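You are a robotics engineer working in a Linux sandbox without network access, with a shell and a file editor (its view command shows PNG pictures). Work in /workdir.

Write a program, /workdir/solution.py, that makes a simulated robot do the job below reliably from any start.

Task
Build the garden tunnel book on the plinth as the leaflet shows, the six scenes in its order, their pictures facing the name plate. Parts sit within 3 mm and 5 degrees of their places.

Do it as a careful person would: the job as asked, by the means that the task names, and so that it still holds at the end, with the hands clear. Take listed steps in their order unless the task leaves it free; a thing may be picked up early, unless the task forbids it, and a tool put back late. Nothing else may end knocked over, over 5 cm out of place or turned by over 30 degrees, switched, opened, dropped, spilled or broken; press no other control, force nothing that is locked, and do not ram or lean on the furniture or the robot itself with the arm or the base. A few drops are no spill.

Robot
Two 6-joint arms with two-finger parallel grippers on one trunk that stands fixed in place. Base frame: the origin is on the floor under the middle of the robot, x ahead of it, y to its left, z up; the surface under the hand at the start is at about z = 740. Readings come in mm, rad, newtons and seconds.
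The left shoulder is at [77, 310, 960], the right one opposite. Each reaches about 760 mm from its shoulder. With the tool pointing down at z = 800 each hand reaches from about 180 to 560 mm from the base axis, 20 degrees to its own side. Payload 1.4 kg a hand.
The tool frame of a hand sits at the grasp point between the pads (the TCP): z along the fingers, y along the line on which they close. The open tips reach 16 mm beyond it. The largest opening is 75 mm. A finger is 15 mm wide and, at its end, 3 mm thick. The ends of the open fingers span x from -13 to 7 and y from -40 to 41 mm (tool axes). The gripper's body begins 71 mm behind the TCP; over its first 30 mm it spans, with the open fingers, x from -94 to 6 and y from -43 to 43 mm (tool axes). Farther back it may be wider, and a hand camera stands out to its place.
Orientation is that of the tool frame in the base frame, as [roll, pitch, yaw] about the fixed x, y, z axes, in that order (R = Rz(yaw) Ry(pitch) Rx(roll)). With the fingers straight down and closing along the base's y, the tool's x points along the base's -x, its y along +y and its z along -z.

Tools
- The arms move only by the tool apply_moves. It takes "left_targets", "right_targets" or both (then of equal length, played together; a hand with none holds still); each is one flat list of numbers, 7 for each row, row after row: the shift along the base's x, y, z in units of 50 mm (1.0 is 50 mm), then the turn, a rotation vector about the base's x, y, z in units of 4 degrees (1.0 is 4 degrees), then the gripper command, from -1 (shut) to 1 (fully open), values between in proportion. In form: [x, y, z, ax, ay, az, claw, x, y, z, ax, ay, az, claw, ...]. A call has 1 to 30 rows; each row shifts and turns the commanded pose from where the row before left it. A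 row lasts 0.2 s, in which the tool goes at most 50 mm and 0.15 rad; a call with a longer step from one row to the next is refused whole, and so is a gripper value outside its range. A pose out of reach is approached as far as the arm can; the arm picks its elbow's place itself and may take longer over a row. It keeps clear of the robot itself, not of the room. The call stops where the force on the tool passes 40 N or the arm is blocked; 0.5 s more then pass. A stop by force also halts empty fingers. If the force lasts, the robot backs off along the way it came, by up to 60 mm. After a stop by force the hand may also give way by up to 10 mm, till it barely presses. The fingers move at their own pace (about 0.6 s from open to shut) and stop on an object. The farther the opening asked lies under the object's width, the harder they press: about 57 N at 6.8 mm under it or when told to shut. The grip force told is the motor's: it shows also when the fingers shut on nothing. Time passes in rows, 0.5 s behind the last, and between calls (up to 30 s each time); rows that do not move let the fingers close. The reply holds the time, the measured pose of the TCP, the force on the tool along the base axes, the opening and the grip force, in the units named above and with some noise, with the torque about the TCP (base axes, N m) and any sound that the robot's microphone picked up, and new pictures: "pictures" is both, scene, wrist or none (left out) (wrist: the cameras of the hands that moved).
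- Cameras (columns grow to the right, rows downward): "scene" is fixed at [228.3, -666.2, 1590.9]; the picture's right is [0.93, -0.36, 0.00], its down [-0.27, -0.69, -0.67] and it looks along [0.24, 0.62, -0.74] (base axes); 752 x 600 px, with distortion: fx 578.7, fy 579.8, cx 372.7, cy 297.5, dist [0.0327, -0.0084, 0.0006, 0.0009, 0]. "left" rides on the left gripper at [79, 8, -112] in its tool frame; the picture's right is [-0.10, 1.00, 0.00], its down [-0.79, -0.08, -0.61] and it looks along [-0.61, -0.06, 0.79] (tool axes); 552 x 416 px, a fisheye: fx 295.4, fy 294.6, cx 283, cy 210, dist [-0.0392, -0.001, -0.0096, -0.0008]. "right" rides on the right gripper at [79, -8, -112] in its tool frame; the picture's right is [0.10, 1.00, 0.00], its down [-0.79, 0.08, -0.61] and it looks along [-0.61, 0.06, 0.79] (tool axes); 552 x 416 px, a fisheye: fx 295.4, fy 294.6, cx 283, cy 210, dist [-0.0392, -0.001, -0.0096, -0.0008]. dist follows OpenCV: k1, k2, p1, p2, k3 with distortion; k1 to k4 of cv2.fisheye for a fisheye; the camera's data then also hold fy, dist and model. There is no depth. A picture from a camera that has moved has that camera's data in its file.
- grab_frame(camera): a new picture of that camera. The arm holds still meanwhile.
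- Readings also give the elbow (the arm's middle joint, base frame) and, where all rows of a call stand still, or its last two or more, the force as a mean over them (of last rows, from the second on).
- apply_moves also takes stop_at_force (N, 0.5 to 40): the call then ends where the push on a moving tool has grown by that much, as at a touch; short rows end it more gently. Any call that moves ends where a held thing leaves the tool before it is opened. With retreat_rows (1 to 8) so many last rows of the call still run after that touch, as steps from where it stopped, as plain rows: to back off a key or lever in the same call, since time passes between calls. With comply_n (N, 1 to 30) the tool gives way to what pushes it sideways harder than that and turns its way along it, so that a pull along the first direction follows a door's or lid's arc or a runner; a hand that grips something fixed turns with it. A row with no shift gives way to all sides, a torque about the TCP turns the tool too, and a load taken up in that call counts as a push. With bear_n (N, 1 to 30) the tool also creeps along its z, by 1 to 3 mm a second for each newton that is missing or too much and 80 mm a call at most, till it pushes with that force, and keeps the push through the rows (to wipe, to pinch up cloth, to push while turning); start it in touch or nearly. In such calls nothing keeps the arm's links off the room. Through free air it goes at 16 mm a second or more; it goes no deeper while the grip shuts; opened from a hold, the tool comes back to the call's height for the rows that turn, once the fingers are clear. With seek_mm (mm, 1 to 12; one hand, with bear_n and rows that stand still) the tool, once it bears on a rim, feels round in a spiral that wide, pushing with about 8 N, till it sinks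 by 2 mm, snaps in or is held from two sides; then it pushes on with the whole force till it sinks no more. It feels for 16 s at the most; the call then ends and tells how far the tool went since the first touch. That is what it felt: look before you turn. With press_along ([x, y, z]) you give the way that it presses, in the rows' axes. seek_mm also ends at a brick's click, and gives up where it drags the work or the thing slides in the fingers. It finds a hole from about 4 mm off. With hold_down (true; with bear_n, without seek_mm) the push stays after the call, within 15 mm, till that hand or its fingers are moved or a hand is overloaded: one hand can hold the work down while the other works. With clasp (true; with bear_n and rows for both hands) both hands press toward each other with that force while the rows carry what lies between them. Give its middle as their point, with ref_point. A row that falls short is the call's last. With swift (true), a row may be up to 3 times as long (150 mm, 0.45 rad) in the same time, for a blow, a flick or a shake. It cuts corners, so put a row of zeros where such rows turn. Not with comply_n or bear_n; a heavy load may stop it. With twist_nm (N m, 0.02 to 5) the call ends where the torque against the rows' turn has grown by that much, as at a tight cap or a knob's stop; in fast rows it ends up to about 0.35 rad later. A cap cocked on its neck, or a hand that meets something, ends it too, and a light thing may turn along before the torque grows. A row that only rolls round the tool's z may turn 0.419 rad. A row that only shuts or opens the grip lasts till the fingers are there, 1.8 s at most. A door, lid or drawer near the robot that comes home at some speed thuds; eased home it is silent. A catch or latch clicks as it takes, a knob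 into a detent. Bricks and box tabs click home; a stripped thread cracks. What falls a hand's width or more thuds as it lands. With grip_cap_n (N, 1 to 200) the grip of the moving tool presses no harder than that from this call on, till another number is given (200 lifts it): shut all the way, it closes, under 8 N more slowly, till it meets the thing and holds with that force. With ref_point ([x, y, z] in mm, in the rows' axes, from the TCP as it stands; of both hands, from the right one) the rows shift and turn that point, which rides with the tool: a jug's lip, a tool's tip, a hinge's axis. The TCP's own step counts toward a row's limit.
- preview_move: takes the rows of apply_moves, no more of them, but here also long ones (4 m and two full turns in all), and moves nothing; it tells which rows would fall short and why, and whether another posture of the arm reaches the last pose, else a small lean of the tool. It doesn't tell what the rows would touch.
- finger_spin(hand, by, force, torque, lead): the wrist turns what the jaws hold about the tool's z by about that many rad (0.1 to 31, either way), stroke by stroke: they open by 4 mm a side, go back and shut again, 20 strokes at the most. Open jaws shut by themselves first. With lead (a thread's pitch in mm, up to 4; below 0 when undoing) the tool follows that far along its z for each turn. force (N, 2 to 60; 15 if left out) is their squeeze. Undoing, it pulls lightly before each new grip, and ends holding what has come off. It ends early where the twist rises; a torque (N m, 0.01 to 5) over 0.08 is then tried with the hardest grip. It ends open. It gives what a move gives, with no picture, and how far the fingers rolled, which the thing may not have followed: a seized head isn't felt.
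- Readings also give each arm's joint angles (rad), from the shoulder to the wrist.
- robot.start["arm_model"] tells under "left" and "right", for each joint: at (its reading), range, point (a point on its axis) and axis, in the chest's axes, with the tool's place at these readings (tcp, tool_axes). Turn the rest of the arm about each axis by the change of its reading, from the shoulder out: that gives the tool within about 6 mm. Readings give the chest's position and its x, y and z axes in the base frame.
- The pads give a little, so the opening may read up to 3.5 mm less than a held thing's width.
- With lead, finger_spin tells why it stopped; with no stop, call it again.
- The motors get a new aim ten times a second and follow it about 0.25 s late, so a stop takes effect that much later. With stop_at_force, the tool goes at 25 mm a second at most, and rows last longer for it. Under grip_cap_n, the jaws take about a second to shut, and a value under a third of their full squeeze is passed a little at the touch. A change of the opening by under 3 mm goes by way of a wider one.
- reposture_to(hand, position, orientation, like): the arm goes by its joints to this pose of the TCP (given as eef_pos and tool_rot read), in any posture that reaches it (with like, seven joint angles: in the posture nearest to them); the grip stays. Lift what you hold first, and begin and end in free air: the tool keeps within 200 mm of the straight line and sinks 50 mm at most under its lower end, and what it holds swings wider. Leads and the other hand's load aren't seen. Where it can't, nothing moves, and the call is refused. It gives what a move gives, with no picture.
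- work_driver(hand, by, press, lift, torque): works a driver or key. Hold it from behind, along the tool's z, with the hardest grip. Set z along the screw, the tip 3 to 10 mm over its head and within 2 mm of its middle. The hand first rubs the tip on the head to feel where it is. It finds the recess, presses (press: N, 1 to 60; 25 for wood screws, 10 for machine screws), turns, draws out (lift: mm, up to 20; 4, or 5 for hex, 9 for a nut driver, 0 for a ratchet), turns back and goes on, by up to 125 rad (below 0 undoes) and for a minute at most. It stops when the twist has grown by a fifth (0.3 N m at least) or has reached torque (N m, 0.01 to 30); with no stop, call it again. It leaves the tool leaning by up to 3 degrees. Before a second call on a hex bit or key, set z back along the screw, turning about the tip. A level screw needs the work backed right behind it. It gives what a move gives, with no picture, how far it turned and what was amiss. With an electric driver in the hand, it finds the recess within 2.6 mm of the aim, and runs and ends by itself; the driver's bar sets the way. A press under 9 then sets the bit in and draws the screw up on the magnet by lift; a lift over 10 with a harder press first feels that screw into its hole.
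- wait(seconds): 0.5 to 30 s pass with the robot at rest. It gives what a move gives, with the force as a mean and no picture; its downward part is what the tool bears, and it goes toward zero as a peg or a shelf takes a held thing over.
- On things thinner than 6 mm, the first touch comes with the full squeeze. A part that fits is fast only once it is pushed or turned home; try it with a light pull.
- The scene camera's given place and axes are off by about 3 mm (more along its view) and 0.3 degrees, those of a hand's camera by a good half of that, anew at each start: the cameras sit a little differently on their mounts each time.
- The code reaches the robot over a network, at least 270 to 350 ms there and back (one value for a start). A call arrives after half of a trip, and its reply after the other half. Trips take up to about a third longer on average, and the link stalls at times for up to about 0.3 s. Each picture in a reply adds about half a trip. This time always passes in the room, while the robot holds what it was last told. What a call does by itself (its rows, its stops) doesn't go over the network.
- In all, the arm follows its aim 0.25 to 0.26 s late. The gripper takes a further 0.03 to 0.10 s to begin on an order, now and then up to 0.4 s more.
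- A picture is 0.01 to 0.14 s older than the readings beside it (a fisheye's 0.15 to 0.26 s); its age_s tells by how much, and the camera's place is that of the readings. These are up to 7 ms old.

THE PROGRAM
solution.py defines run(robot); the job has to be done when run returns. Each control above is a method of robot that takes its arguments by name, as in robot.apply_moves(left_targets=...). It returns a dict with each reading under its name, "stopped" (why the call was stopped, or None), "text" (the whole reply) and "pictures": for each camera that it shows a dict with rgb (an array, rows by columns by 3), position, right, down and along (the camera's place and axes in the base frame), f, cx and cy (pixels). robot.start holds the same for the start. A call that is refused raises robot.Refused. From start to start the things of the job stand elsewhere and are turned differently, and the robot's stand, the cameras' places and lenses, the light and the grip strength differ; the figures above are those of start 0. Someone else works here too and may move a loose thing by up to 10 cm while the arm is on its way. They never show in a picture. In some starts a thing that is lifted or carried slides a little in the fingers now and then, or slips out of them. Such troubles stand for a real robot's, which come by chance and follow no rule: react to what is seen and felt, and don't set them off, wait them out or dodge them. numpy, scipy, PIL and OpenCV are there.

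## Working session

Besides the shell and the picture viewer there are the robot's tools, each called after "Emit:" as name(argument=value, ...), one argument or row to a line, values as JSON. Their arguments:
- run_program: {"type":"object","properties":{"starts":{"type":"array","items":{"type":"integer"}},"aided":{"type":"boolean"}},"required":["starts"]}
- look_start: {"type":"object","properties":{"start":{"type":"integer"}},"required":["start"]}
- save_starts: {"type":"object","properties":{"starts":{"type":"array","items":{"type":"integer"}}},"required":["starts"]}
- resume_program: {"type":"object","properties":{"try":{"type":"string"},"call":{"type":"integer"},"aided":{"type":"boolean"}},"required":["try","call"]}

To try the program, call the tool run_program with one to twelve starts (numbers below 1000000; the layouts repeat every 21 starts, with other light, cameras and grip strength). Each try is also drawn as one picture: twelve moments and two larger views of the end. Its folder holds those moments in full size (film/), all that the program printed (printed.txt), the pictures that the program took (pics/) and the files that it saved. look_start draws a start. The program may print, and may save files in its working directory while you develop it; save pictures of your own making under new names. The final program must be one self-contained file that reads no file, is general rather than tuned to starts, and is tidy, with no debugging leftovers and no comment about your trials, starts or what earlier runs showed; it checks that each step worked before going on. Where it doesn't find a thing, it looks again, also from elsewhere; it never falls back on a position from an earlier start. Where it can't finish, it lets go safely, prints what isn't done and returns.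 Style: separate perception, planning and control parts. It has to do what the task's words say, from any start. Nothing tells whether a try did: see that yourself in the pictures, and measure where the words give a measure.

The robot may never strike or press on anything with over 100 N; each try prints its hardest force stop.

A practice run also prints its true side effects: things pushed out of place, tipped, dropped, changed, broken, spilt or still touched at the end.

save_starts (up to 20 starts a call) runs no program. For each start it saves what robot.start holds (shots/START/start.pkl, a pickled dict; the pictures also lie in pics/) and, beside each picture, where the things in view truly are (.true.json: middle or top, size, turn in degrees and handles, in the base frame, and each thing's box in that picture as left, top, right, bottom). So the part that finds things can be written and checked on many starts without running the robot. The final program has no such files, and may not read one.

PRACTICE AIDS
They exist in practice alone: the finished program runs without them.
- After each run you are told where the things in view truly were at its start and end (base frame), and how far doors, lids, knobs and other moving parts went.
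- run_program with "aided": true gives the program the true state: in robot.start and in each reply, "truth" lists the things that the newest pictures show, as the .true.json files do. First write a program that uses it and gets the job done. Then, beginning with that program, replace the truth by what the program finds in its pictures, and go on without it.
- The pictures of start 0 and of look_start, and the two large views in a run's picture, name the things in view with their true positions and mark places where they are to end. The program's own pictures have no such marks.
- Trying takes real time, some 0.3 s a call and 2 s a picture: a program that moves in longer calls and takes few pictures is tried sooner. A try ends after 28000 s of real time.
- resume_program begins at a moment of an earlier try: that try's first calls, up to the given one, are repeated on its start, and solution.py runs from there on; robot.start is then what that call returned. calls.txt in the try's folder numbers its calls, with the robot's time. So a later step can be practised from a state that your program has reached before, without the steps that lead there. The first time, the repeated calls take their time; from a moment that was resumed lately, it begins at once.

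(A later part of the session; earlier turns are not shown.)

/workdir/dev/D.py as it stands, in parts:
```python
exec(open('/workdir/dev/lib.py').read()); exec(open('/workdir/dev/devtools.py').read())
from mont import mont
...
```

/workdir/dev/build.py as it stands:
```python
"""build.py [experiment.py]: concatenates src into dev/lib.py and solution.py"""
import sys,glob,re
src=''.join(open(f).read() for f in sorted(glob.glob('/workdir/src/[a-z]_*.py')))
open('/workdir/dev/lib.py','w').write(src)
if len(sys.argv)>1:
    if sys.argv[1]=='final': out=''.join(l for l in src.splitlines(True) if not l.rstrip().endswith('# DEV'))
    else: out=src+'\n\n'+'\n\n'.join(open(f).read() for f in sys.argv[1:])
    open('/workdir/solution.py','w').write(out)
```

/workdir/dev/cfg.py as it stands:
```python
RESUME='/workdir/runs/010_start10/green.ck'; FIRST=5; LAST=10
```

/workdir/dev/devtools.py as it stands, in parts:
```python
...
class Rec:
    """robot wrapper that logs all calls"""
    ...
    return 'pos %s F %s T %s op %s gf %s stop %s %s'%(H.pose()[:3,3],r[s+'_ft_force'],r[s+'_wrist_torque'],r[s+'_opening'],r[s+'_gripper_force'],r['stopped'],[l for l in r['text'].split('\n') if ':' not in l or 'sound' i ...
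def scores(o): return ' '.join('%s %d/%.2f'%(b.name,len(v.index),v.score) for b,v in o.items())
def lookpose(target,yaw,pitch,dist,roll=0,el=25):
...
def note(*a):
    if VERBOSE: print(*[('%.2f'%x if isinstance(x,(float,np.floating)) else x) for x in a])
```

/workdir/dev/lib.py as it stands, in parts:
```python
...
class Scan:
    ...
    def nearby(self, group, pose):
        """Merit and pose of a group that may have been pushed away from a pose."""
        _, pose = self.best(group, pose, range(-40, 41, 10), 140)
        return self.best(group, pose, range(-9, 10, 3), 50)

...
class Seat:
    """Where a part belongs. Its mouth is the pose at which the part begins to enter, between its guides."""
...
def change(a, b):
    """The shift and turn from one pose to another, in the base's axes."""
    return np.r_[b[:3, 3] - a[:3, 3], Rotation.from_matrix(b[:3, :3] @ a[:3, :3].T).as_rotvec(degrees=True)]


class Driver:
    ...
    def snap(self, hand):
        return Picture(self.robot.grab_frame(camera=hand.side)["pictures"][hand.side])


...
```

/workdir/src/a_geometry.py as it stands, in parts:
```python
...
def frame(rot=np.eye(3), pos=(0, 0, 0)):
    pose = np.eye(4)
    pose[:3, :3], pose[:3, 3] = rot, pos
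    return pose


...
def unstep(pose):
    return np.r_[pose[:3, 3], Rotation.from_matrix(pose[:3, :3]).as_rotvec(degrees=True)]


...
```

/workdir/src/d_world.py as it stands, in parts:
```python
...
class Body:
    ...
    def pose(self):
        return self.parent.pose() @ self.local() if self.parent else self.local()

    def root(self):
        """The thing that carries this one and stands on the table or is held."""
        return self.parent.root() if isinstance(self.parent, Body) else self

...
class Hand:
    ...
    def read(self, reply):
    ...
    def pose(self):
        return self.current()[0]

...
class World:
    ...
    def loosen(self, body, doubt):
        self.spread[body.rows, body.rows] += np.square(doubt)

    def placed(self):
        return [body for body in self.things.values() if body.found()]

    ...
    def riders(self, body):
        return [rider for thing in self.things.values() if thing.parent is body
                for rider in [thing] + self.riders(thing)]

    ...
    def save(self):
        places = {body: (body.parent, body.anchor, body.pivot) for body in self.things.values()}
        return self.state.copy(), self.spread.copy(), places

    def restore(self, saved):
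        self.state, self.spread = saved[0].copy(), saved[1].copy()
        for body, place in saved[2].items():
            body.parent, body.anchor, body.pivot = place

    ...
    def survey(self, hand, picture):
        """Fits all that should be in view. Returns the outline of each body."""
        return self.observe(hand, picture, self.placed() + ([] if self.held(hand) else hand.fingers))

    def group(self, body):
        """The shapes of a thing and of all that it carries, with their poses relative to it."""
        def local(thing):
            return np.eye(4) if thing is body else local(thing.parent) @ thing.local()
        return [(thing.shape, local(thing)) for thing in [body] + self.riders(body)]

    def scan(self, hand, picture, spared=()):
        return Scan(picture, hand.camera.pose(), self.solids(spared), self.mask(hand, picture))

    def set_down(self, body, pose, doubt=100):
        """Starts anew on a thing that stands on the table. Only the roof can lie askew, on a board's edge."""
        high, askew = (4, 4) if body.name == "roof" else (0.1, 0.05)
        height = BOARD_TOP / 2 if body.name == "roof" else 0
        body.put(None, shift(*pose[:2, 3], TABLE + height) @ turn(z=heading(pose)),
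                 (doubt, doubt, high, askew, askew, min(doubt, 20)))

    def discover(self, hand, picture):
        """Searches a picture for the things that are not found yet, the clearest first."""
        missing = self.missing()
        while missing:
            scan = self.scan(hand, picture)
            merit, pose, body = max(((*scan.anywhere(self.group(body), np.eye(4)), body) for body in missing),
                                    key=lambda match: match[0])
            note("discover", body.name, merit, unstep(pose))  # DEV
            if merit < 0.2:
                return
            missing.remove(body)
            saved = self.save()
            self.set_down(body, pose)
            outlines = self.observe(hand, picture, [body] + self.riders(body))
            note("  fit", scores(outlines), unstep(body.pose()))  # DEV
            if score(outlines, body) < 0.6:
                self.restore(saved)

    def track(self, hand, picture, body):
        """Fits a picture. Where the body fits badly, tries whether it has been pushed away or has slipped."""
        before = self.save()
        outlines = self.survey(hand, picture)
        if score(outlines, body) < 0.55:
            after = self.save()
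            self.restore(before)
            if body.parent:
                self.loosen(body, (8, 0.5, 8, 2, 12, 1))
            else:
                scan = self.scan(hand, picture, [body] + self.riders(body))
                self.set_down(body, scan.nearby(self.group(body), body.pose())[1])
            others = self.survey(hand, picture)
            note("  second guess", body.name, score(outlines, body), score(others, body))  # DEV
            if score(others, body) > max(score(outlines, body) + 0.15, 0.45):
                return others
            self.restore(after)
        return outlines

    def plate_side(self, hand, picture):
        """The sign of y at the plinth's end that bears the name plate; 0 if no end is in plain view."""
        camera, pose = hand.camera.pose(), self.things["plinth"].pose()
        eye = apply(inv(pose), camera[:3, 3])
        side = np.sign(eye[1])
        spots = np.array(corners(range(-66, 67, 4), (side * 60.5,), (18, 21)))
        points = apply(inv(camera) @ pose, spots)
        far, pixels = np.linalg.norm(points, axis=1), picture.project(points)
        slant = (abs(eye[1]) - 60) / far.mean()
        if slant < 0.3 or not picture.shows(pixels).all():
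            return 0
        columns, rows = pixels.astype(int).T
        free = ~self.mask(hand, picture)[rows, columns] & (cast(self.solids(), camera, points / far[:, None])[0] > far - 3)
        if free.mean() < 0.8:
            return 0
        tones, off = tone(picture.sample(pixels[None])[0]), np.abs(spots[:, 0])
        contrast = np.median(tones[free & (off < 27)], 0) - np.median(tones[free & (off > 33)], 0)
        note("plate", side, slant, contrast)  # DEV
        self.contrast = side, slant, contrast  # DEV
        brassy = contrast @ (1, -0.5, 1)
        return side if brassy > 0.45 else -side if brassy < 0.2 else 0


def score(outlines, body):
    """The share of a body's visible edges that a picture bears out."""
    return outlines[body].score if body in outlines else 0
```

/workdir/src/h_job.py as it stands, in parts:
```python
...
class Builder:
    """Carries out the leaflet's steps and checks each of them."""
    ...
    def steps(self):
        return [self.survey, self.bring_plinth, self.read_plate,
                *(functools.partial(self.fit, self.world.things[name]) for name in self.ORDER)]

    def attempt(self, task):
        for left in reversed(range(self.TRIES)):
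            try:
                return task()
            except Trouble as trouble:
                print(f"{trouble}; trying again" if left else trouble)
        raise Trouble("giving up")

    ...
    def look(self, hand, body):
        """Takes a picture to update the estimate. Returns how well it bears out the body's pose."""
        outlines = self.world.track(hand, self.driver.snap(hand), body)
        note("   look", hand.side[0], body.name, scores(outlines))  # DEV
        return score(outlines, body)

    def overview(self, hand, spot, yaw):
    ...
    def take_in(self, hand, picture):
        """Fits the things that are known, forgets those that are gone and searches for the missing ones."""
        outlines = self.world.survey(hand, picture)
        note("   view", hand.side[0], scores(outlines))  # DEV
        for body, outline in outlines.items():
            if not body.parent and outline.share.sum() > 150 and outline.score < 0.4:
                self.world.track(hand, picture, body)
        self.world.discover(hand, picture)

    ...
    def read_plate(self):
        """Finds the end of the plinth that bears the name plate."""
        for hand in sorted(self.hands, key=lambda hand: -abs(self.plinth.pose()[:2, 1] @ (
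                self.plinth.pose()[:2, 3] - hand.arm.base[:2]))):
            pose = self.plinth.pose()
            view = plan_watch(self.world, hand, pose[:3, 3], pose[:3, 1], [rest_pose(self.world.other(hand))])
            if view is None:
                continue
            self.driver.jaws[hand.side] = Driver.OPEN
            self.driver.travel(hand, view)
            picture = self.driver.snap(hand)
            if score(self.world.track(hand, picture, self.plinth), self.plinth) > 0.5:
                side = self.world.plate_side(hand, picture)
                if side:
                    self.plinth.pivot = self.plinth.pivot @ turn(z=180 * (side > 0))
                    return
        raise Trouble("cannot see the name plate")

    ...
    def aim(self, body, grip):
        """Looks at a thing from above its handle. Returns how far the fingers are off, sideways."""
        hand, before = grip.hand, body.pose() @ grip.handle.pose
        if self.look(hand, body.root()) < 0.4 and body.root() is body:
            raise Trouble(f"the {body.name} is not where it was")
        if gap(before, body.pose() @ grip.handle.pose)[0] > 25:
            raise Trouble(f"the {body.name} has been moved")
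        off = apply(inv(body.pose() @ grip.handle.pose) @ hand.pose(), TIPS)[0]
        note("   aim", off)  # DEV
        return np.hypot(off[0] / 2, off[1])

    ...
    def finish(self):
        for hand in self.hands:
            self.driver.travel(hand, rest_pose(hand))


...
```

```bash
cd /workdir; python - <<'E'
s=open('src/d_world.py').read()
a=s.index('    def track(self'); b=s.index('    def plate_side')
s=s[:a]+'''    def track(self, hand, picture, body):
        """Fits a picture. Where the body fits badly, tries whether it has been pushed away or has slipped.
        Returns the share of its visible edges, and of its riders', that the picture bears out."""
        before, bodies = self.save(), [body] + self.riders(body)
        outlines = self.survey(hand, picture)
        hits, share = support(outlines, bodies)
        if share < 0.5:
            after = self.save()
            self.restore(before)
            if body.parent:
                self.loosen(body, (8, 0.5, 8, 2, 12, 1))
            else:
                self.set_down(body, self.scan(hand, picture, bodies).nearby(self.group(body), body.pose())[1])
            others = self.survey(hand, picture)
            more, better = support(others, bodies)
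            note("   second guess", body.name, hits, share, more, better)  # DEV
            if more > 1.3 * hits + 10 and better > 0.5:
                note("   look", hand.side[0], body.name, scores(others))  # DEV
                return better
            self.restore(after)
        note("   look", hand.side[0], body.name, scores(outlines))  # DEV
        return share

'''+s[b:]
a=s.index('def score(outlines')
s=s[:a]+'''def support(outlines, bodies):
    """How much of the bodies' visible edges a picture bears out: in all, and as a share."""
    seen = [(outlines[body].share.sum(), outlines[body].score) for body in bodies if body in outlines]
    hits = sum(length * score for length, score in seen)
    return hits, hits / max(sum(length for length, _ in seen), 1)
'''
s=s.replace("if score(outlines, body) < 0.6:","if support(outlines, [body])[1] < 0.6:")
open('src/d_world.py','w').write(s)
s=open('src/h_job.py').read()
s=s.replace('''        outlines = self.world.track(hand, self.driver.snap(hand), body)
        note("   look", hand.side[0], body.name, scores(outlines))  # DEV
        return score(outlines, body)
''','''        return self.world.track(hand, self.driver.snap(hand), body)
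''')
s=s.replace("if score(self.world.track(hand, picture, self.plinth), self.plinth) > 0.5:","if self.world.track(hand, picture, self.plinth) > 0.5:")
s=s.replace("if self.look(hand, body.root()) < 0.4 and body.root() is body:","if self.look(hand, body.root()) < 0.35:")
s=s.replace("outline.score < 0.4:","outline.score < 0.5:")
open('src/h_job.py','w').write(s)
s=open('dev/devtools.py').read()
s=s.replace("'%s %d/%.2f'%(b.name,len(v.index),v.score) for b,v in o.items())","'%s %d/%d'%(SHORT.get(b.name,b.name[:4]),v.share.sum(),100*v.score) for b,v in o.items())")
s+='''
SHORT={'first wall':'W1','second wall':'W2','wall board':'BL','roof board':'BR','left finger':'f','right finger':'f'}
def remark(reply,hand,goal):
    odd=[l for l in reply['text'].split('\\n') if not l.startswith(('left_','right_','time_s','chest','head pan','left joints','right joints'))]
    f=np.array(reply[hand.side+'_ft_force']); e=change(goal,hand.reading)
    if odd or reply['stopped'] or np.abs(f).max()>7 or np.abs(e[:3]).max()>7: note('   REPLY',hand.side[0],'t',reply['time_s'],'F',f,'miss',e.round(1),'op',hand.opening,odd,reply['stopped'])
'''
open('dev/devtools.py','w').write(s)
E
cat > dev/e4.py <<'E'
def dump(b,rec,k):
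    w=b.world; nm=lambda x:getattr(x,'name',getattr(x,'side',None))
    pickle.dump(dict(k=k,n=rec.n,state=w.state,spread=w.spread,jaws=b.driver.jaws,start=b.start,things={k:(nm(t.parent),t.anchor,t.pivot) for k,t in w.things.items()},
        seats={p.name:(nm(s.carrier),s.local,s.depth,[(nm(g),pt) for g,pt in s.guides],s.slack) for p,s in b.seats.items()}),open('%02d.ck'%k,'wb'))
def load(path,rec):
    c=pickle.load(open(path,'rb')); now=rec.start; rec.start=c['start']; rec.n=c['n']; b=Builder(rec); w=b.world
    for H in b.hands: H.read(now)
    b.driver.jaws=c['jaws']; w.state,w.spread=c['state'],c['spread']
    for k,(p,a,pv) in c['things'].items(): t=w.things[k]; t.pivot=pv; t.parent=w.things.get(p) or w.hands.get(p); t.anchor=a
    b.seats={w.things[n]:Seat(w.things.get(cn),l,d,[(w.things[g],pt) for g,pt in gs],sl) for n,(cn,l,d,gs,sl) in c['seats'].items()}
    return b,c['k']
RESUME=None; LAST=99
def run(robot):
    rec=Rec(robot)
    b,first=load(RESUME,rec) if RESUME else (Builder(rec),0)
    try:
        for k,task in list(enumerate(b.steps()))[first:LAST]:
            print('== step',k,'call',rec.n,'t',rec.last['time_s'],'real',round(time.time()-rec.t0),'cpu',round(time.process_time())); dump(b,rec,k); rec.tag=k
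            b.attempt(task)
        if LAST==99: b.finish()
    except Trouble: print('NOT DONE')
    finally:
        rec.save()
        for t in b.world.placed(): print(t.name,unstep(t.pose()))
E
echo "LAST=3" > dev/cfg.py; python dev/build.py dev/devtools.py dev/e4.py dev/cfg.py; python -c "import solution"
```

```text
(no output)
```

Emit:
run_program(
  starts=[42,44,57],
)

```text
start 42: the program ran to its end; ended at 70 s after 30 calls; force stops 0; side effects: none; picture: runs/012_start42/film.png
truly, at the start (base frame, mm): weighted plinth middle [371.0, -4.0, 753.0], turned 120.0 degrees; grooved wall middle [535.0, 379.0, 799.0], turned -90.0 degrees; grooved wall middle [535.0, 324.0, 799.0], turned -90.0 degrees; blue sky scene middle [604.0, 207.0, 786.0], turned -90.0 degrees; yellow cottage scene middle [516.0, 208.0, 786.0], turned -90.0 degrees; green fence scene middle [472.0, 208.0, 786.0], turned -90.0 degrees; purple vine scene middle [481.0, -215.0, 786.0], turned -77.0 degrees; pink blossom scene middle [560.0, 208.0, 786.0], turned -90.0 degrees; cream arch scene middle [545.0, -200.0, 786.0], turned -77.0 degrees; pergola roof middle [468.0, -382.0, 760.0], turned 116.0 degrees; gold crest middle [620.0, -315.0, 772.0], turned -77.0 degrees; board for walls and scenes middle [535.0, 278.0, 751.0], turned -90.0 degrees; board for roof and scenes middle [542.0, -274.0, 750.0], turned -77.0 degrees
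truly, at the end (base frame, mm): weighted plinth middle [356.0, 1.0, 753.0], turned 133.0 degrees; grooved wall middle [535.0, 379.0, 799.0], turned -90.0 degrees; grooved wall middle [535.0, 324.0, 799.0], turned -90.0 degrees; blue sky scene middle [604.0, 207.0, 786.0], turned -90.0 degrees; yellow cottage scene middle [516.0, 208.0, 786.0], turned -90.0 degrees; green fence scene middle [472.0, 208.0, 786.0], turned -90.0 degrees; purple vine scene middle [481.0, -215.0, 786.0], turned -77.0 degrees; pink blossom scene middle [560.0, 208.0, 786.0], turned -90.0 degrees; cream arch scene middle [545.0, -200.0, 786.0], turned -77.0 degrees; pergola roof middle [468.0, -382.0, 760.0], turned 116.0 degrees; gold crest middle [620.0, -315.0, 772.0], turned -77.0 degrees; board for roof and scenes middle [542.0, -274.0, 750.0], turned -77.0 degrees; board for walls and scenes middle [535.0, 278.0, 751.0], turned -90.0 degrees
h plin 466/81 BL 79/99 BR 333/98 W2 22/11 purp 10/100 crea 35/78 f 55/96 f 58/81
   aim [-1.78  3.05 29.76]
   look l plinth plin 470/80 BL 82/100 BR 314/96 W2 40/14 crea 29/82 f 55/81 f 62/59
   aim [-0.42 -0.17 12.5 ]
   look l plinth plin 463/78 BL 82/98 BR 271/96 W2 41/8 crea 20/67 f 41/78 f 60/32
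   aim [ 0.6  -0.48 -1.19]
   shut 16.60
   REPLY l t 56.50 F [13.6  3.6  9.8] miss [26.7  5.4  0.   2.2 -6.9 -0.5] op 17.00 [] None
   drag 27.21 7.20 [-26.74  -5.4   -0.01  -2.23   6.92   0.5 ] 17.00
   REPLY l t 58.10 F [13.   7.  15.7] miss [15.1  2.3 -2.1  1.7 -4.5  1.3] op 17.00 [] None
   drag 15.48 5.01 [-41.85  -7.73   2.13  -3.97  11.41  -0.84] 17.00
   REPLY l t 59.50 F [17.1  6.6 19.4] miss [14.   1.4 -2.8  1.4 -3.4  1.1] op 16.60 [] None
   drag 14.29 3.86 [-55.81  -9.13   4.91  -5.37  14.81  -1.95] 16.60
   REPLY l t 61.00 F [22.2  9.4 24.8] miss [11.5  0.5 -4.2  1.2 -3.1  0.9] op 17.00 [] None
   REPLY l t 62.60 F [ 7.   2.7 14.3] miss [-58.9  -8.7  12.3  -5.5  15.8  -2.1] op 17.00 [] None
   REPLY l t 63.80 F [ 2.1  3.4 11. ] miss [-3.1  0.6 -0.8  0.   0.9 -0.2] op 22.90 [] None
   REPLY l t 65.10 F [1.1 0.  1.6] miss [ -3.4  -3.6 -37.2  -0.7   0.7  -0.1] op 21.80 ['stopped in row 3 (left hand): the held thing left the tool; the commanded pose is now the measured one'] stopped in row 3 (left hand): the held thing left the tool; the commanded pose is now the measured one
the left arm has stopped: stopped in row 3 (left hand): the held thing left the tool; the commanded pose is now the measured one; trying again
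== step 2 call 28 t 65.1 real 114 cpu 18
   look r plinth plin 579/79 BL 236/93 BR 134/87 W1 56/41 W2 14/37 yell 43/90 gree 83/70 purp 26/100 pink 11/99 crea 12/0 f 86/66 f 71/77
plate -1.00 0.67 [-0.06 -0.06 -0.06]
calls 30 robot time 69.2 real 122
plinth [347.56   5.29 740.     0.01  -0.   132.99]
roof [ 465.43 -375.78  748.39   -6.3    -5.99  116.77]
crest [ 615.4  -309.17  748.67   -0.21    0.21  -76.03]
wall board [525.08 284.54 740.03  -0.     0.02 -89.42]
roof board [ 537.39 -268.16  740.04    0.02   -0.    -76.02]
first wall [524.27 335.7  748.7    0.15   0.17 -89.34]
second wall [523.47 390.55 748.87  -0.08   0.1  -89.51]
blue [591.82 215.33 748.75  -2.98   2.91 -89.67]
yellow [503.79 214.07 748.85  -2.77   2.59 -89.49]
green [459.34 213.79 748.82  -2.88   2.84 -89.39]
purple [ 477.53 -208.73  748.61    2.7    -2.1   -76.15]
pink [547.62 214.6  748.75  -2.96   2.8  -89.42]
cream [ 541.37 -193.17  748.71    3.01   -2.26  -75.92]

start 44: the program ran to its end; ended at 168 s after 89 calls; force stops 0; side effects: none; picture: runs/012_start44/film.png
truly, at the start (base frame, mm): weighted plinth middle [589.0, -8.0, 753.0], turned -92.0 degrees; grooved wall middle [530.0, 331.0, 799.0], turned -90.0 degrees; grooved wall middle [530.0, 276.0, 799.0], turned -90.0 degrees; blue sky scene middle [598.0, 160.0, 786.0], turned -90.0 degrees; yellow cottage scene middle [510.0, 160.0, 786.0], turned -90.0 degrees; green fence scene middle [466.0, 160.0, 786.0], turned -90.0 degrees; purple vine scene middle [484.0, -248.0, 786.0], turned -90.0 degrees; pink blossom scene middle [554.0, 160.0, 786.0], turned -90.0 degrees; cream arch scene middle [550.0, -248.0, 786.0], turned -90.0 degrees; pergola roof middle [371.0, -25.0, 751.0], turned 37.0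 degrees; gold crest middle [596.0, -378.0, 772.0], turned -90.0 degrees; board for walls and scenes middle [530.0, 230.0, 751.0], turned -90.0 degrees; board for roof and scenes middle [530.0, -320.0, 750.0], turned -90.0 degrees
truly, at the end (base frame, mm): weighted plinth middle [325.0, -24.0, 753.0], turned -52.0 degrees; grooved wall middle [530.0, 331.0, 799.0], turned -90.0 degrees; grooved wall middle [530.0, 276.0, 799.0], turned -90.0 degrees; blue sky scene middle [598.0, 160.0, 786.0], turned -90.0 degrees; yellow cottage scene middle [510.0, 160.0, 786.0], turned -90.0 degrees; green fence scene middle [466.0, 160.0, 786.0], turned -90.0 degrees; purple vine scene middle [484.0, -248.0, 786.0], turned -90.0 degrees; pink blossom scene middle [554.0, 160.0, 786.0], turned -90.0 degrees; cream arch scene middle [550.0, -248.0, 786.0], turned -90.0 degrees; pergola roof middle [311.0, 239.0, 751.0], turned 37.0 degrees; gold crest middle [596.0, -378.0, 772.0], turned -90.0 degrees; board for walls and scenes middle [530.0, 230.0, 751.0], turned -90.0 degrees; board for roof and scenes middle [530.0, -320.0, 750.0], turned -90.0 degrees
7/86 f 81/49 f 89/33
   look l roof plin 86/91 roof 618/93 BL 300/84 blue 50/100 yell 162/97 gree 223/71 pink 77/91
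  offset (np.float64(0.505576114158842), np.float64(-0.6919260238355491)) [-0.25  0.34 -0.69  0.06 -0.12  0.14] in hand [-0.1  -0.07 -0.66  0.39  0.07  0.05]
   look r roof roof 486/97 BL 444/96 W1 504/87 W2 157/93 yell 80/80 gree 201/70 pink 37/86 f 89/56 f 89/34
  seated 0.97 0.60 -1.28 [ 0.01  0.46 -1.28  0.03 -0.13  0.12]
drag right flip 180 tilt 30 lean 0 12 [324.46 -24.   739.67  -0.03  -0.02 129.21]
   look r plinth plin 512/91 BL 96/78 BR 265/86 blue 40/85 crea 64/47 f 76/78 f 73/97
   aim [-0.72 -0.12 25.4 ]
   look r plinth plin 499/93 BL 44/78 BR 226/84 blue 39/88 crea 54/29 f 76/83 f 69/94
   aim [0.2  1.03 9.88]
   look r plinth plin 451/91 BL 33/91 BR 206/80 blue 32/90 crea 54/21 f 76/86 f 60/88
   aim [0.36 0.73 1.49]
   shut 16.60
   REPLY r t 155.20 F [ 7.2  1.4 -0.5] miss [ 29.2  -4.4  -0.6   0.1  -2.4 -17.9] op 16.60 [] None
   REPLY r t 157.40 F [ 5.6  2.  -2.6] miss [ 9.8 -1.8  0.5  0.1 -1.8 -4.5] op 16.60 [] None
   drag 9.46 4.84 [-9.78  1.77 -0.49 -0.08  1.79  4.54] 16.60
   drag 3.25 0.82 [-13.09   1.4   -0.46  -0.11   2.59   4.66] 16.60
   drag 3.25 0.82 [-13.09   1.4   -0.46  -0.11   2.59   4.66] 16.60
   REPLY r t 160.00 F [-2.2 -2.   0.8] miss [-11.8   0.7  -1.    0.    2.4   3.9] op 16.60 [] None
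   look r plinth plin 498/93 roof 269/96 BL 357/93 BR 189/91 W1 46/98 W2 20/68 blue 42/98 gree 40/77 purp 63/92 pink 33/100 crea 82/61 f 76/100 f 69/95
   dragged [331.64 -23.63 739.96   0.     0.02 127.38] -2.62
== step 2 call 87 t 162.8 real 303 cpu 33
   look r plinth plin 595/87 roof 154/96 BL 247/95 BR 66/89 W1 53/55 W2 42/88 yell 22/100 gree 92/72 f 91/59 f 88/79
plate 1.00 0.57 [ 0.52 -0.19  0.57]
calls 89 robot time 167.2 real 311
plinth [331.6  -23.96 739.94  -0.02   0.   -52.61]
roof [319.07 240.51 739.33   0.09  -0.    36.84]
crest [ 601.55 -378.59  748.84    0.01    0.14  -90.06]
wall board [538.12 229.55 740.25  -0.02  -0.01 -90.27]
roof board [ 535.92 -320.    740.22    0.12    0.02  -90.11]
first wall [538.36 279.95 748.16   0.09   0.2  -90.09]
second wall [538.89 335.13 748.29   0.2    0.14 -90.14]
blue [603.51 159.31 748.69  -2.94   2.94 -90.53]
yellow [515.8  159.45 749.12  -2.65   2.72 -90.03]
green [471.55 159.81 748.96  -3.02   2.93 -90.22]
purple [ 491.81 -248.    749.04    2.81   -2.75  -90.05]
pink [559.47 159.08 748.69  -3.09   2.92 -90.23]
cream [ 557.34 -248.43  748.51    2.39   -2.56  -90.11]

start 57: the program ran to its end; ended at 72 s after 33 calls; force stops 0; side effects: none; picture: runs/012_start57/film.png
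truly, at the start (base frame, mm): weighted plinth middle [350.0, 97.0, 753.0], turned 113.0 degrees; grooved wall middle [552.0, 486.0, 799.0], turned -104.0 degrees; grooved wall middle [538.0, 432.0, 799.0], turned -104.0 degrees; blue sky scene middle [575.0, 303.0, 786.0], turned -104.0 degrees; yellow cottage scene middle [490.0, 325.0, 786.0], turned -104.0 degrees; green fence scene middle [448.0, 335.0, 786.0], turned -104.0 degrees; purple vine scene middle [499.0, -100.0, 786.0], turned -84.0 degrees; pink blossom scene middle [533.0, 314.0, 786.0], turned -104.0 degrees; cream arch scene middle [564.0, -94.0, 786.0], turned -84.0 degrees; pergola roof middle [471.0, -263.0, 760.0], turned -168.0 degrees; gold crest middle [624.0, -218.0, 772.0], turned -84.0 degrees; board for walls and scenes middle [527.0, 387.0, 751.0], turned -104.0 degrees; board for roof and scenes middle [552.0, -167.0, 750.0], turned -84.0 degrees
truly, at the end (base frame, mm): weighted plinth middle [305.0, -28.0, 753.0], turned 128.0 degrees; grooved wall middle [552.0, 486.0, 799.0], turned -104.0 degrees; grooved wall middle [538.0, 432.0, 799.0], turned -104.0 degrees; blue sky scene middle [575.0, 303.0, 786.0], turned -104.0 degrees; yellow cottage scene middle [490.0, 325.0, 786.0], turned -104.0 degrees; green fence scene middle [448.0, 335.0, 786.0], turned -104.0 degrees; purple vine scene middle [499.0, -100.0, 786.0], turned -84.0 degrees; pink blossom scene middle [533.0, 314.0, 786.0], turned -104.0 degrees; cream arch scene middle [564.0, -94.0, 786.0], turned -84.0 degrees; pergola roof middle [471.0, -263.0, 760.0], turned -168.0 degrees; gold crest middle [624.0, -218.0, 772.0], turned -84.0 degrees; board for roof and scenes middle [552.0, -167.0, 750.0], turned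 -84.0 degrees; tunnel book leaflet middle [792.0, 115.0, 873.0], turned -87.0 degrees
y 21.0 mm and 0.0 rad)', 'the left forearm leant on something, up to 4 N'] None
   look l plinth plin 431/99 roof 132/86 cres 5/66 BR 433/93 purp 92/96 crea 92/59 f 55/98 f 62/85
   dragged [315.33 -20.67 740.02   0.     0.01 -50.27] 1.20
== step 2 call 28 t 64.9 real 115 cpu 17
   REPLY r t 67.20 F [ 0.4 -0.6  3.2] miss [149.4  55.7 116.1 -23.4   8.6  -0. ] op 74.80 ['right hand out of reach, approached as far as the arm can: row 1 (row 1: the arm would meet the other arm; short by 27.0 mm and 0.122 rad)'] None
the right hand has not got to its place; trying again
   REPLY r t 68.40 F [ 0.5 -0.7  2.7] miss [149.4  55.8 116.1 -23.4   8.6  -0. ] op 74.80 ['right hand out of reach, approached as far as the arm can: row 1 (row 1: the arm would meet the other arm; short by 30.0 mm and 0.122 rad)'] None
the right hand has not got to its place; trying again
   REPLY r t 69.60 F [ 0.9 -0.4  3.2] miss [149.5  55.8 116.2 -23.4   8.6  -0. ] op 74.80 ['right hand out of reach, approached as far as the arm can: row 1 (row 1: the arm would meet the other arm; short by 30.0 mm and 0.122 rad)'] None
the right hand has not got to its place; trying again
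   REPLY r t 70.70 F [ 0.7 -0.2  2.3] miss [149.5  55.8 116.2 -23.4   8.6  -0. ] op 74.80 ['right hand out of reach, approached as far as the arm can: row 1 (row 1: the arm would meet the other arm; short by 30.0 mm and 0.122 rad)'] None
the right hand has not got to its place; trying again
   REPLY r t 71.90 F [ 1.6 -0.3  3.2] miss [149.5  55.8 116.3 -23.5   8.6  -0.1] op 74.80 ['right hand out of reach, approached as far as the arm can: row 1 (row 1: the arm would meet the other arm; short by 29.0 mm and 0.122 rad)'] None
the right hand has not got to its place
NOT DONE
calls 33 robot time 71.9 real 124
plinth [315.33 -20.67 740.02   0.     0.01 -50.27]
roof [ 489.42 -250.01  748.1    -0.04    0.11   13.71]
crest [ 640.13 -200.96  748.54   -0.03    0.07  -82.38]
wall board [ 525.97  403.16  739.96    0.02   -0.03 -102.82]
roof board [ 567.16 -151.82  740.01    0.03    0.01  -82.39]
first wall [ 536.4   451.49  748.59   -0.18   -0.05 -102.77]
second wall [ 548.7   505.65  748.84    0.13    0.11 -102.78]
blue [ 574.76  319.71  748.73   -2.47    3.23 -102.64]
yellow [ 488.97  339.23  748.76   -2.25    3.01 -102.64]
green [ 445.71  348.83  748.59   -2.51    3.19 -102.63]
purple [514.25 -86.56 748.84   2.77  -2.39 -82.35]
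pink [ 531.95  329.51  748.78   -2.22    2.96 -102.68]
cream [579.59 -77.76 748.51   3.15  -2.65 -82.4 ]
```

```bash
cd /workdir; cut -c1-260 runs/012_start57/printed.txt | head -90; ls -la --time-style=full-iso runs/012_start*/log.pkl
```

```text
== step 0 call 0 t 0.0 real 0 cpu 1
   view l f 73/75 f 76/71
discover plinth 0.46 [354.  92. 740.   0.   0. -66.]
  fit plin 386/81 [346.68  99.87 740.    -0.    -0.   -66.66]
discover wall board 0.27 [ 526.  392.  740.   -0.   -0. -105.]
  fit BL 588/98 W1 128/65 W2 73/89 blue 101/95 yell 189/76 gree 126/64 pink 178/78 [ 521.95  390.06  740.      0.     -0.01 -104.47]
discover roof board 0.07 [ 554. -164.  740.    0.    0.  -81.]
   view l plin 170/30 BL 751/97 W1 651/89 W2 404/84 blue 103/98 yell 213/78 gree 143/76 pink 196/91 f 72/73 f 76/67
   second guess plinth 52.89 0.31 85.73 0.53
   look l plinth plin 161/53 BL 731/97 W1 649/89 W2 408/83 blue 104/98 yell 213/79 gree 142/74 pink 196/89 f 72/75 f 76/67
discover roof board 0.24 [ 542. -172.  740.    0.    0.  -84.]
  fit BR 301/90 cres 21/82 purp 22/95 crea 57/59 [ 539.57 -171.35  740.      0.     -0.    -85.38]
discover roof 0.03 [ 586. -412.  740.    0.    0.  126.]
   view l plin 179/58 cres 27/71 BR 599/74 purp 80/90 crea 71/59 f 72/73 f 75/69
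discover roof 0.58 [ 474. -272.  740.    0.    0.   12.]
  fit roof 222/75 [ 469.88 -264.56  746.69   -0.4     0.17   11.8 ]
   view r plin 205/86 roof 580/86 cres 39/83 BR 331/83 crea 65/76 f 76/78 f 69/72
   view r plin 53/79 roof 511/85 cres 43/76 BL 9/78 BR 594/85 purp 131/80 crea 64/85 f 76/80 f 72/77
   view r plin 357/92 cres 28/72 BL 273/60 BR 404/97 blue 5/91 purp 200/82 pink 9/18 crea 182/80 f 76/77 f 71/73
== step 1 call 13 t 36.3 real 65 cpu 13
drag left flip 0 tilt 0 lean 0 12 [324.58   0.   740.01   0.01   0.03 -48.59]
   look l plinth plin 477/82 BL 109/85 BR 344/88 W2 89/85 purp 31/80 crea 39/58 f 54/81 f 62/71
   aim [-3.29  0.75 23.52]
   look l plinth plin 468/80 BL 120/89 BR 328/86 W2 110/88 purp 28/85 crea 36/57 f 56/73 f 62/63
   aim [-1.12  0.64 11.46]
   look l plinth plin 462/79 BL 127/87 BR 309/85 W1 14/80 W2 102/87 purp 22/93 crea 34/66 f 42/69 f 61/52
   aim [ 0.92 -1.19  0.12]
   shut 16.50
   REPLY l t 55.20 F [ 2.1 11.7  4.5] miss [ 8.1 20.4 -1.9  5.5 -2.4  1.6] op 17.00 [] None
   drag 22.34 6.17 [ -8.11 -20.44   1.88  -5.47   2.42  -1.57] 17.00
   REPLY l t 56.90 F [ 8.3 14.7 16.8] miss [ 5.6 15.5 -2.5  5.2 -1.6  1.6] op 17.00 [] None
   drag 16.73 5.62 [-13.74 -35.98   4.37 -10.63   4.04  -3.15] 17.00
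   REPLY l t 58.80 F [ 6.5 19.6 22.5] miss [ 3.6 13.6 -4.4  4.4 -1.3  1.2] op 17.30 [] None
   drag 14.66 4.70 [-17.39 -49.53   8.76 -15.01   5.37  -4.32] 17.30
   REPLY l t 60.30 F [ 2.4  3.5 -2.9] miss [-10.5 -20.2  -2.1  -5.5   3.1  -2.1] op 17.00 [] None
   REPLY l t 61.90 F [ 0.  -0.8  0.2] miss [ -6.8 -29.1  10.6  -9.5   2.7  -2. ] op 16.70 [] None
   REPLY l t 64.90 F [-0.4  1.4 -2. ] miss [ -3.8   4.8 -23.9   0.9   0.9   0. ] op 21.90 ['left hand out of reach, approached as far as the arm can: row 2 (row 2: the arm would meet the other arm; short by 21.0 mm and 0.0 rad)', 'the left forearm leant on som
   look l plinth plin 431/99 roof 132/86 cres 5/66 BR 433/93 purp 92/96 crea 92/59 f 55/98 f 62/85
   dragged [315.33 -20.67 740.02   0.     0.01 -50.27] 1.20
== step 2 call 28 t 64.9 real 115 cpu 17
   REPLY r t 67.20 F [ 0.4 -0.6  3.2] miss [149.4  55.7 116.1 -23.4   8.6  -0. ] op 74.80 ['right hand out of reach, approached as far as the arm can: row 1 (row 1: the arm would meet the other arm; short by 27.0 mm and 0.122 rad)'] None
the right hand has not got to its place; trying again
   REPLY r t 68.40 F [ 0.5 -0.7  2.7] miss [149.4  55.8 116.1 -23.4   8.6  -0. ] op 74.80 ['right hand out of reach, approached as far as the arm can: row 1 (row 1: the arm would meet the other arm; short by 30.0 mm and 0.122 rad)'] None
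the right hand has not got to its place; trying again
   REPLY r t 69.60 F [ 0.9 -0.4  3.2] miss [149.5  55.8 116.2 -23.4   8.6  -0. ] op 74.80 ['right hand out of reach, approached as far as the arm can: row 1 (row 1: the arm would meet the other arm; short by 30.0 mm and 0.122 rad)'] None
the right hand has not got to its place; trying again
   REPLY r t 70.70 F [ 0.7 -0.2  2.3] miss [149.5  55.8 116.2 -23.4   8.6  -0. ] op 74.80 ['right hand out of reach, approached as far as the arm can: row 1 (row 1: the arm would meet the other arm; short by 30.0 mm and 0.122 rad)'] None
the right hand has not got to its place; trying again
   REPLY r t 71.90 F [ 1.6 -0.3  3.2] miss [149.5  55.8 116.3 -23.5   8.6  -0.1] op 74.80 ['right hand out of reach, approached as far as the arm can: row 1 (row 1: the arm would meet the other arm; short by 29.0 mm and 0.122 rad)'] None
the right hand has not got to its place
NOT DONE
calls 33 robot time 71.9 real 124
plinth [315.33 -20.67 740.02   0.     0.01 -50.27]
roof [ 489.42 -250.01  748.1    -0.04    0.11   13.71]
crest [ 640.13 -200.96  748.54   -0.03    0.07  -82.38]
wall board [ 525.97  403.16  739.96    0.02   -0.03 -102.82]
roof board [ 567.16 -151.82  740.01    0.03    0.01  -82.39]
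first wall [ 536.4   451.49  748.59   -0.18   -0.05 -102.77]
second wall [ 548.7   505.65  748.84    0.13    0.11 -102.78]
blue [ 574.76  319.71  748.73   -2.47    3.23 -102.64]
yellow [ 488.97  339.23  748.76   -2.25    3.01 -102.64]
green [ 445.71  348.83  748.59   -2.51    3.19 -102.63]
purple [514.25 -86.56 748.84   2.77  -2.39 -82.35]
pink [ 531.95  329.51  748.78   -2.22    2.96 -102.68]
cream [579.59 -77.76 748.51   3.15  -2.65 -82.4 ]
-rw-r--r-- 1 agent agent  9680900 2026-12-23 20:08:22.557229661 +0000 runs/012_start42/log.pkl
-rw-r--r-- 1 agent agent 25624225 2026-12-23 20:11:31.455416738 +0000 runs/012_start44/log.pkl
-rw-r--r-- 1 agent agent  9689533 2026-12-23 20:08:24.941794816 +0000 runs/012_start57/log.pkl
```

View /workdir/runs/012_start57/film.png

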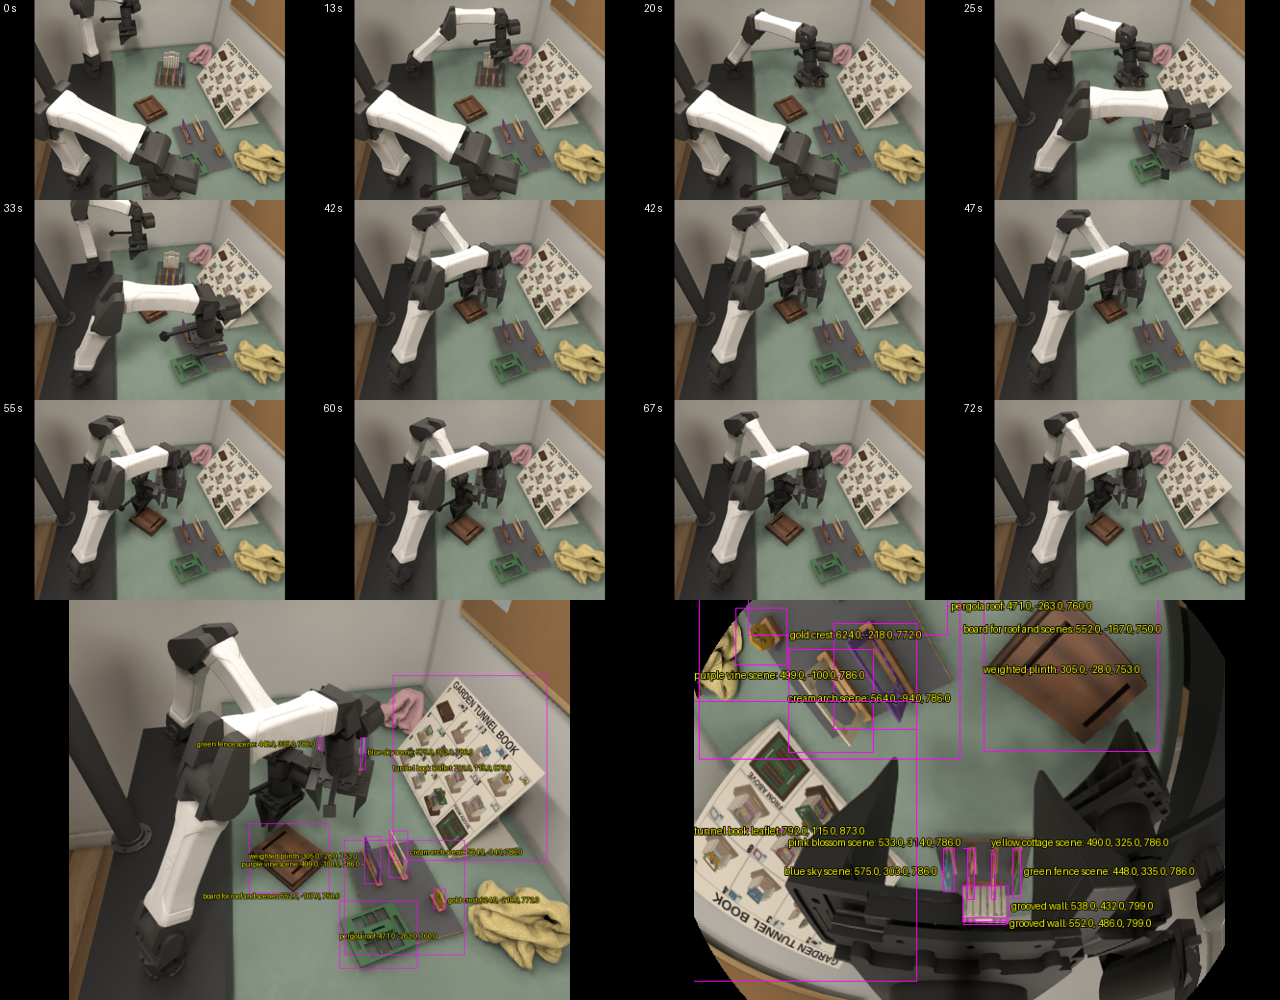

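```bash
cd /workdir; cut -c1-170 runs/012_start42/calls.txt | sed -n 14,28p; cat > dev/e5.py <<'E'
def run(robot):
    r=robot.start; P=lambda r:frame(Rotation.from_euler('xyz',r['left_tool_rot']).as_matrix(),r['left_eef_pos']); p0=P(r)
    def go(d,n,**kw):
        rows=[[*np.array(d[:3])/50/n,0,0,d[3]/4/n,-1]]*n+[[0]*6+[-1]]
        r=robot.apply_moves(left_targets=np.ravel(rows).tolist(),**kw); print(d,kw,'->',change(p0,P(r)).round(1),r['left_ft_force'],r['left_wrist_torque'],r['left_opening'],r['stopped'])
    go((0,0,5,0),2); go((0,0,5,0),2); go((0,0,5,0),2); go((0,0,5,0),2); go((0,0,-8,0),2)
    for k in range(4): go((-20,0,0,0),3)
    go((25,0,0,0),3)
    for k in range(4): go((0,-20,0,0),3)
    for k in range(4): go((20,20,0,0),3)
    for k in range(3): go((0,0,0,-10),4)
    go((0,0,-12,0),3)
E
python dev/build.py dev/devtools.py dev/e5.py
```

```text
14 43.0 s apply_moves
15 46.6 s apply_moves
16 47.0 s grab_frame
17 48.8 s apply_moves
18 49.2 s grab_frame
19 50.9 s apply_moves
20 51.2 s grab_frame
21 53.0 s apply_moves
22 56.5 s apply_moves
23 58.1 s apply_moves
24 59.5 s apply_moves
25 61.0 s apply_moves
26 62.6 s apply_moves
27 63.8 s apply_moves
28 65.1 s apply_moves
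```

Emit:
resume_program(
  try="012_start42",
  call=21,
)

```text
start 42: the program ran to its end; ended at 89 s after 22 calls; force stops 0; side effects: garden plinth is still touched; picture: runs/013_start42/film.png
truly, at the start (base frame, mm): weighted plinth middle [371.0, -4.0, 753.0], turned 120.0 degrees; grooved wall middle [535.0, 379.0, 799.0], turned -90.0 degrees; grooved wall middle [535.0, 324.0, 799.0], turned -90.0 degrees; blue sky scene middle [604.0, 207.0, 786.0], turned -90.0 degrees; yellow cottage scene middle [516.0, 208.0, 786.0], turned -90.0 degrees; green fence scene middle [472.0, 208.0, 786.0], turned -90.0 degrees; purple vine scene middle [481.0, -215.0, 786.0], turned -77.0 degrees; pink blossom scene middle [560.0, 208.0, 786.0], turned -90.0 degrees; cream arch scene middle [545.0, -200.0, 786.0], turned -77.0 degrees; pergola roof middle [468.0, -382.0, 760.0], turned 116.0 degrees; gold crest middle [620.0, -315.0, 772.0], turned -77.0 degrees; board for walls and scenes middle [535.0, 278.0, 751.0], turned -90.0 degrees; board for roof and scenes middle [542.0, -274.0, 750.0], turned -77.0 degrees
truly, at the end (base frame, mm): weighted plinth middle [379.0, -10.0, 753.0], turned 93.0 degrees; grooved wall middle [535.0, 379.0, 799.0], turned -90.0 degrees; grooved wall middle [535.0, 324.0, 799.0], turned -90.0 degrees; blue sky scene middle [604.0, 207.0, 786.0], turned -90.0 degrees; green fence scene middle [472.0, 208.0, 786.0], turned -90.0 degrees; purple vine scene middle [481.0, -215.0, 786.0], turned -77.0 degrees; pink blossom scene middle [560.0, 208.0, 786.0], turned -90.0 degrees; cream arch scene middle [545.0, -200.0, 786.0], turned -77.0 degrees; pergola roof middle [468.0, -382.0, 760.0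], turned 116.0 degrees; gold crest middle [620.0, -315.0, 772.0], turned -77.0 degrees; board for walls and scenes middle [535.0, 278.0, 751.0], turned -90.0 degrees; board for roof and scenes middle [542.0, -274.0, 750.0], turned -77.0 degrees; tunnel book leaflet middle [783.0, -4.0, 873.0], turned -91.0 degrees
(0, 0, 5, 0) {} -> [0.  0.  0.9 0.  0.  0. ] [3.0, -1.7, -4.8] [0.13, 0.24, -0.1] 16.6 None
(0, 0, 5, 0) {} -> [-0.7  0.5  2.9  0.2  0.1  0.2] [1.6, -1.4, -10.6] [0.04, 0.29, 0.01] 16.6 None
(0, 0, 5, 0) {} -> [-1.9  2.9  6.5  1.2  0.3  0.4] [0.3, -0.5, -11.9] [0.26, 0.29, -0.01] 16.6 None
(0, 0, 5, 0) {} -> [-2.7  6.4 10.2  2.1  0.3  0.5] [2.6, -2.6, -13.5] [0.35, 0.34, 0.0] 16.6 None
(0, 0, -8, 0) {} -> [-4.   6.3  6.7  1.8  0.3  0.4] [-1.8, 1.4, -6.7] [-0.05, 0.26, 0.09] 16.6 None
(-20, 0, 0, 0) {} -> [-15.8   4.5   5.2   1.4  -1.    2.4] [5.0, -0.5, -9.6] [-0.16, 0.27, 0.38] 16.6 None
(-20, 0, 0, 0) {} -> [-34.3   2.2   5.    1.2  -1.5   2.7] [4.9, -1.3, -9.6] [-0.12, 0.2, 0.39] 16.6 None
(-20, 0, 0, 0) {} -> [-54.2   4.1   5.2   1.1  -1.6   2.6] [4.3, -2.2, -10.5] [-0.03, 0.23, 0.38] 16.6 None
(-20, 0, 0, 0) {} -> [-74.3   3.    5.4   1.   -1.6   2.7] [3.9, -1.2, -10.0] [-0.03, 0.29, 0.38] 16.6 None
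(25, 0, 0, 0) {} -> [-60.7   8.1   6.    1.7   0.4  -0.3] [-4.2, 2.4, -6.9] [0.02, -0.09, -0.04] 16.6 None
(0, -20, 0, 0) {} -> [-62.6  -4.7   7.    3.5   1.    0.3] [-2.9, 7.9, -0.9] [-0.48, -0.4, 0.22] 16.6 None
(0, -20, 0, 0) {} -> [-59.6 -25.5   7.2   3.3   0.4   0.1] [-2.2, 8.6, -1.4] [-0.38, -0.18, 0.16] 16.6 None
(0, -20, 0, 0) {} -> [-59.3 -45.7   7.    3.6   0.3   0.7] [-3.2, 8.3, -1.9] [-0.5, -0.34, 0.29] 16.6 None
(0, -20, 0, 0) {} -> [-58.1 -67.3   6.2   3.1  -0.1   0.6] [-2.0, 7.3, -0.8] [-0.55, -0.35, 0.28] 16.6 None
(20, 20, 0, 0) {} -> [-42.8 -54.1   6.3   1.3   0.8  -2.1] [-3.1, 0.8, -5.7] [0.08, -0.11, -0.37] 16.6 None
(20, 20, 0, 0) {} -> [-22.1 -35.3   5.1   1.    0.3  -2. ] [-4.9, 0.3, -7.1] [0.16, 0.04, -0.35] 16.6 None
(20, 20, 0, 0) {} -> [ -2.5 -16.3   6.    1.4   0.5  -1.8] [-4.4, 0.6, -8.4] [0.22, 0.11, -0.35] 16.6 None
(20, 20, 0, 0) {} -> [20.5  4.5  5.3  1.3  0.3 -1.7] [-3.8, -0.8, -7.4] [0.16, 0.09, -0.35] 16.6 None
(0, 0, 0, -10) {} -> [29.   4.   6.   1.6 -1.  -7.5] [2.2, 2.2, -6.7] [-0.12, 0.28, 0.35] 16.6 None
(0, 0, 0, -10) {} -> [ 33.4   2.8   5.    1.7  -2.1 -16.5] [-0.8, 2.1, -8.2] [0.1, 0.16, 0.42] 16.6 None
(0, 0, 0, -10) {} -> [ 33.9   1.4   4.3   1.7  -2.1 -27.4] [0.0, 2.0, -7.3] [0.22, 0.08, 0.28] 16.6 None
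(0, 0, -12, 0) {} -> [ 33.7   1.6  -1.1   1.5  -1.6 -27.4] [-2.8, 5.3, 3.5] [-0.34, -0.33, 0.49] 16.6 None
```

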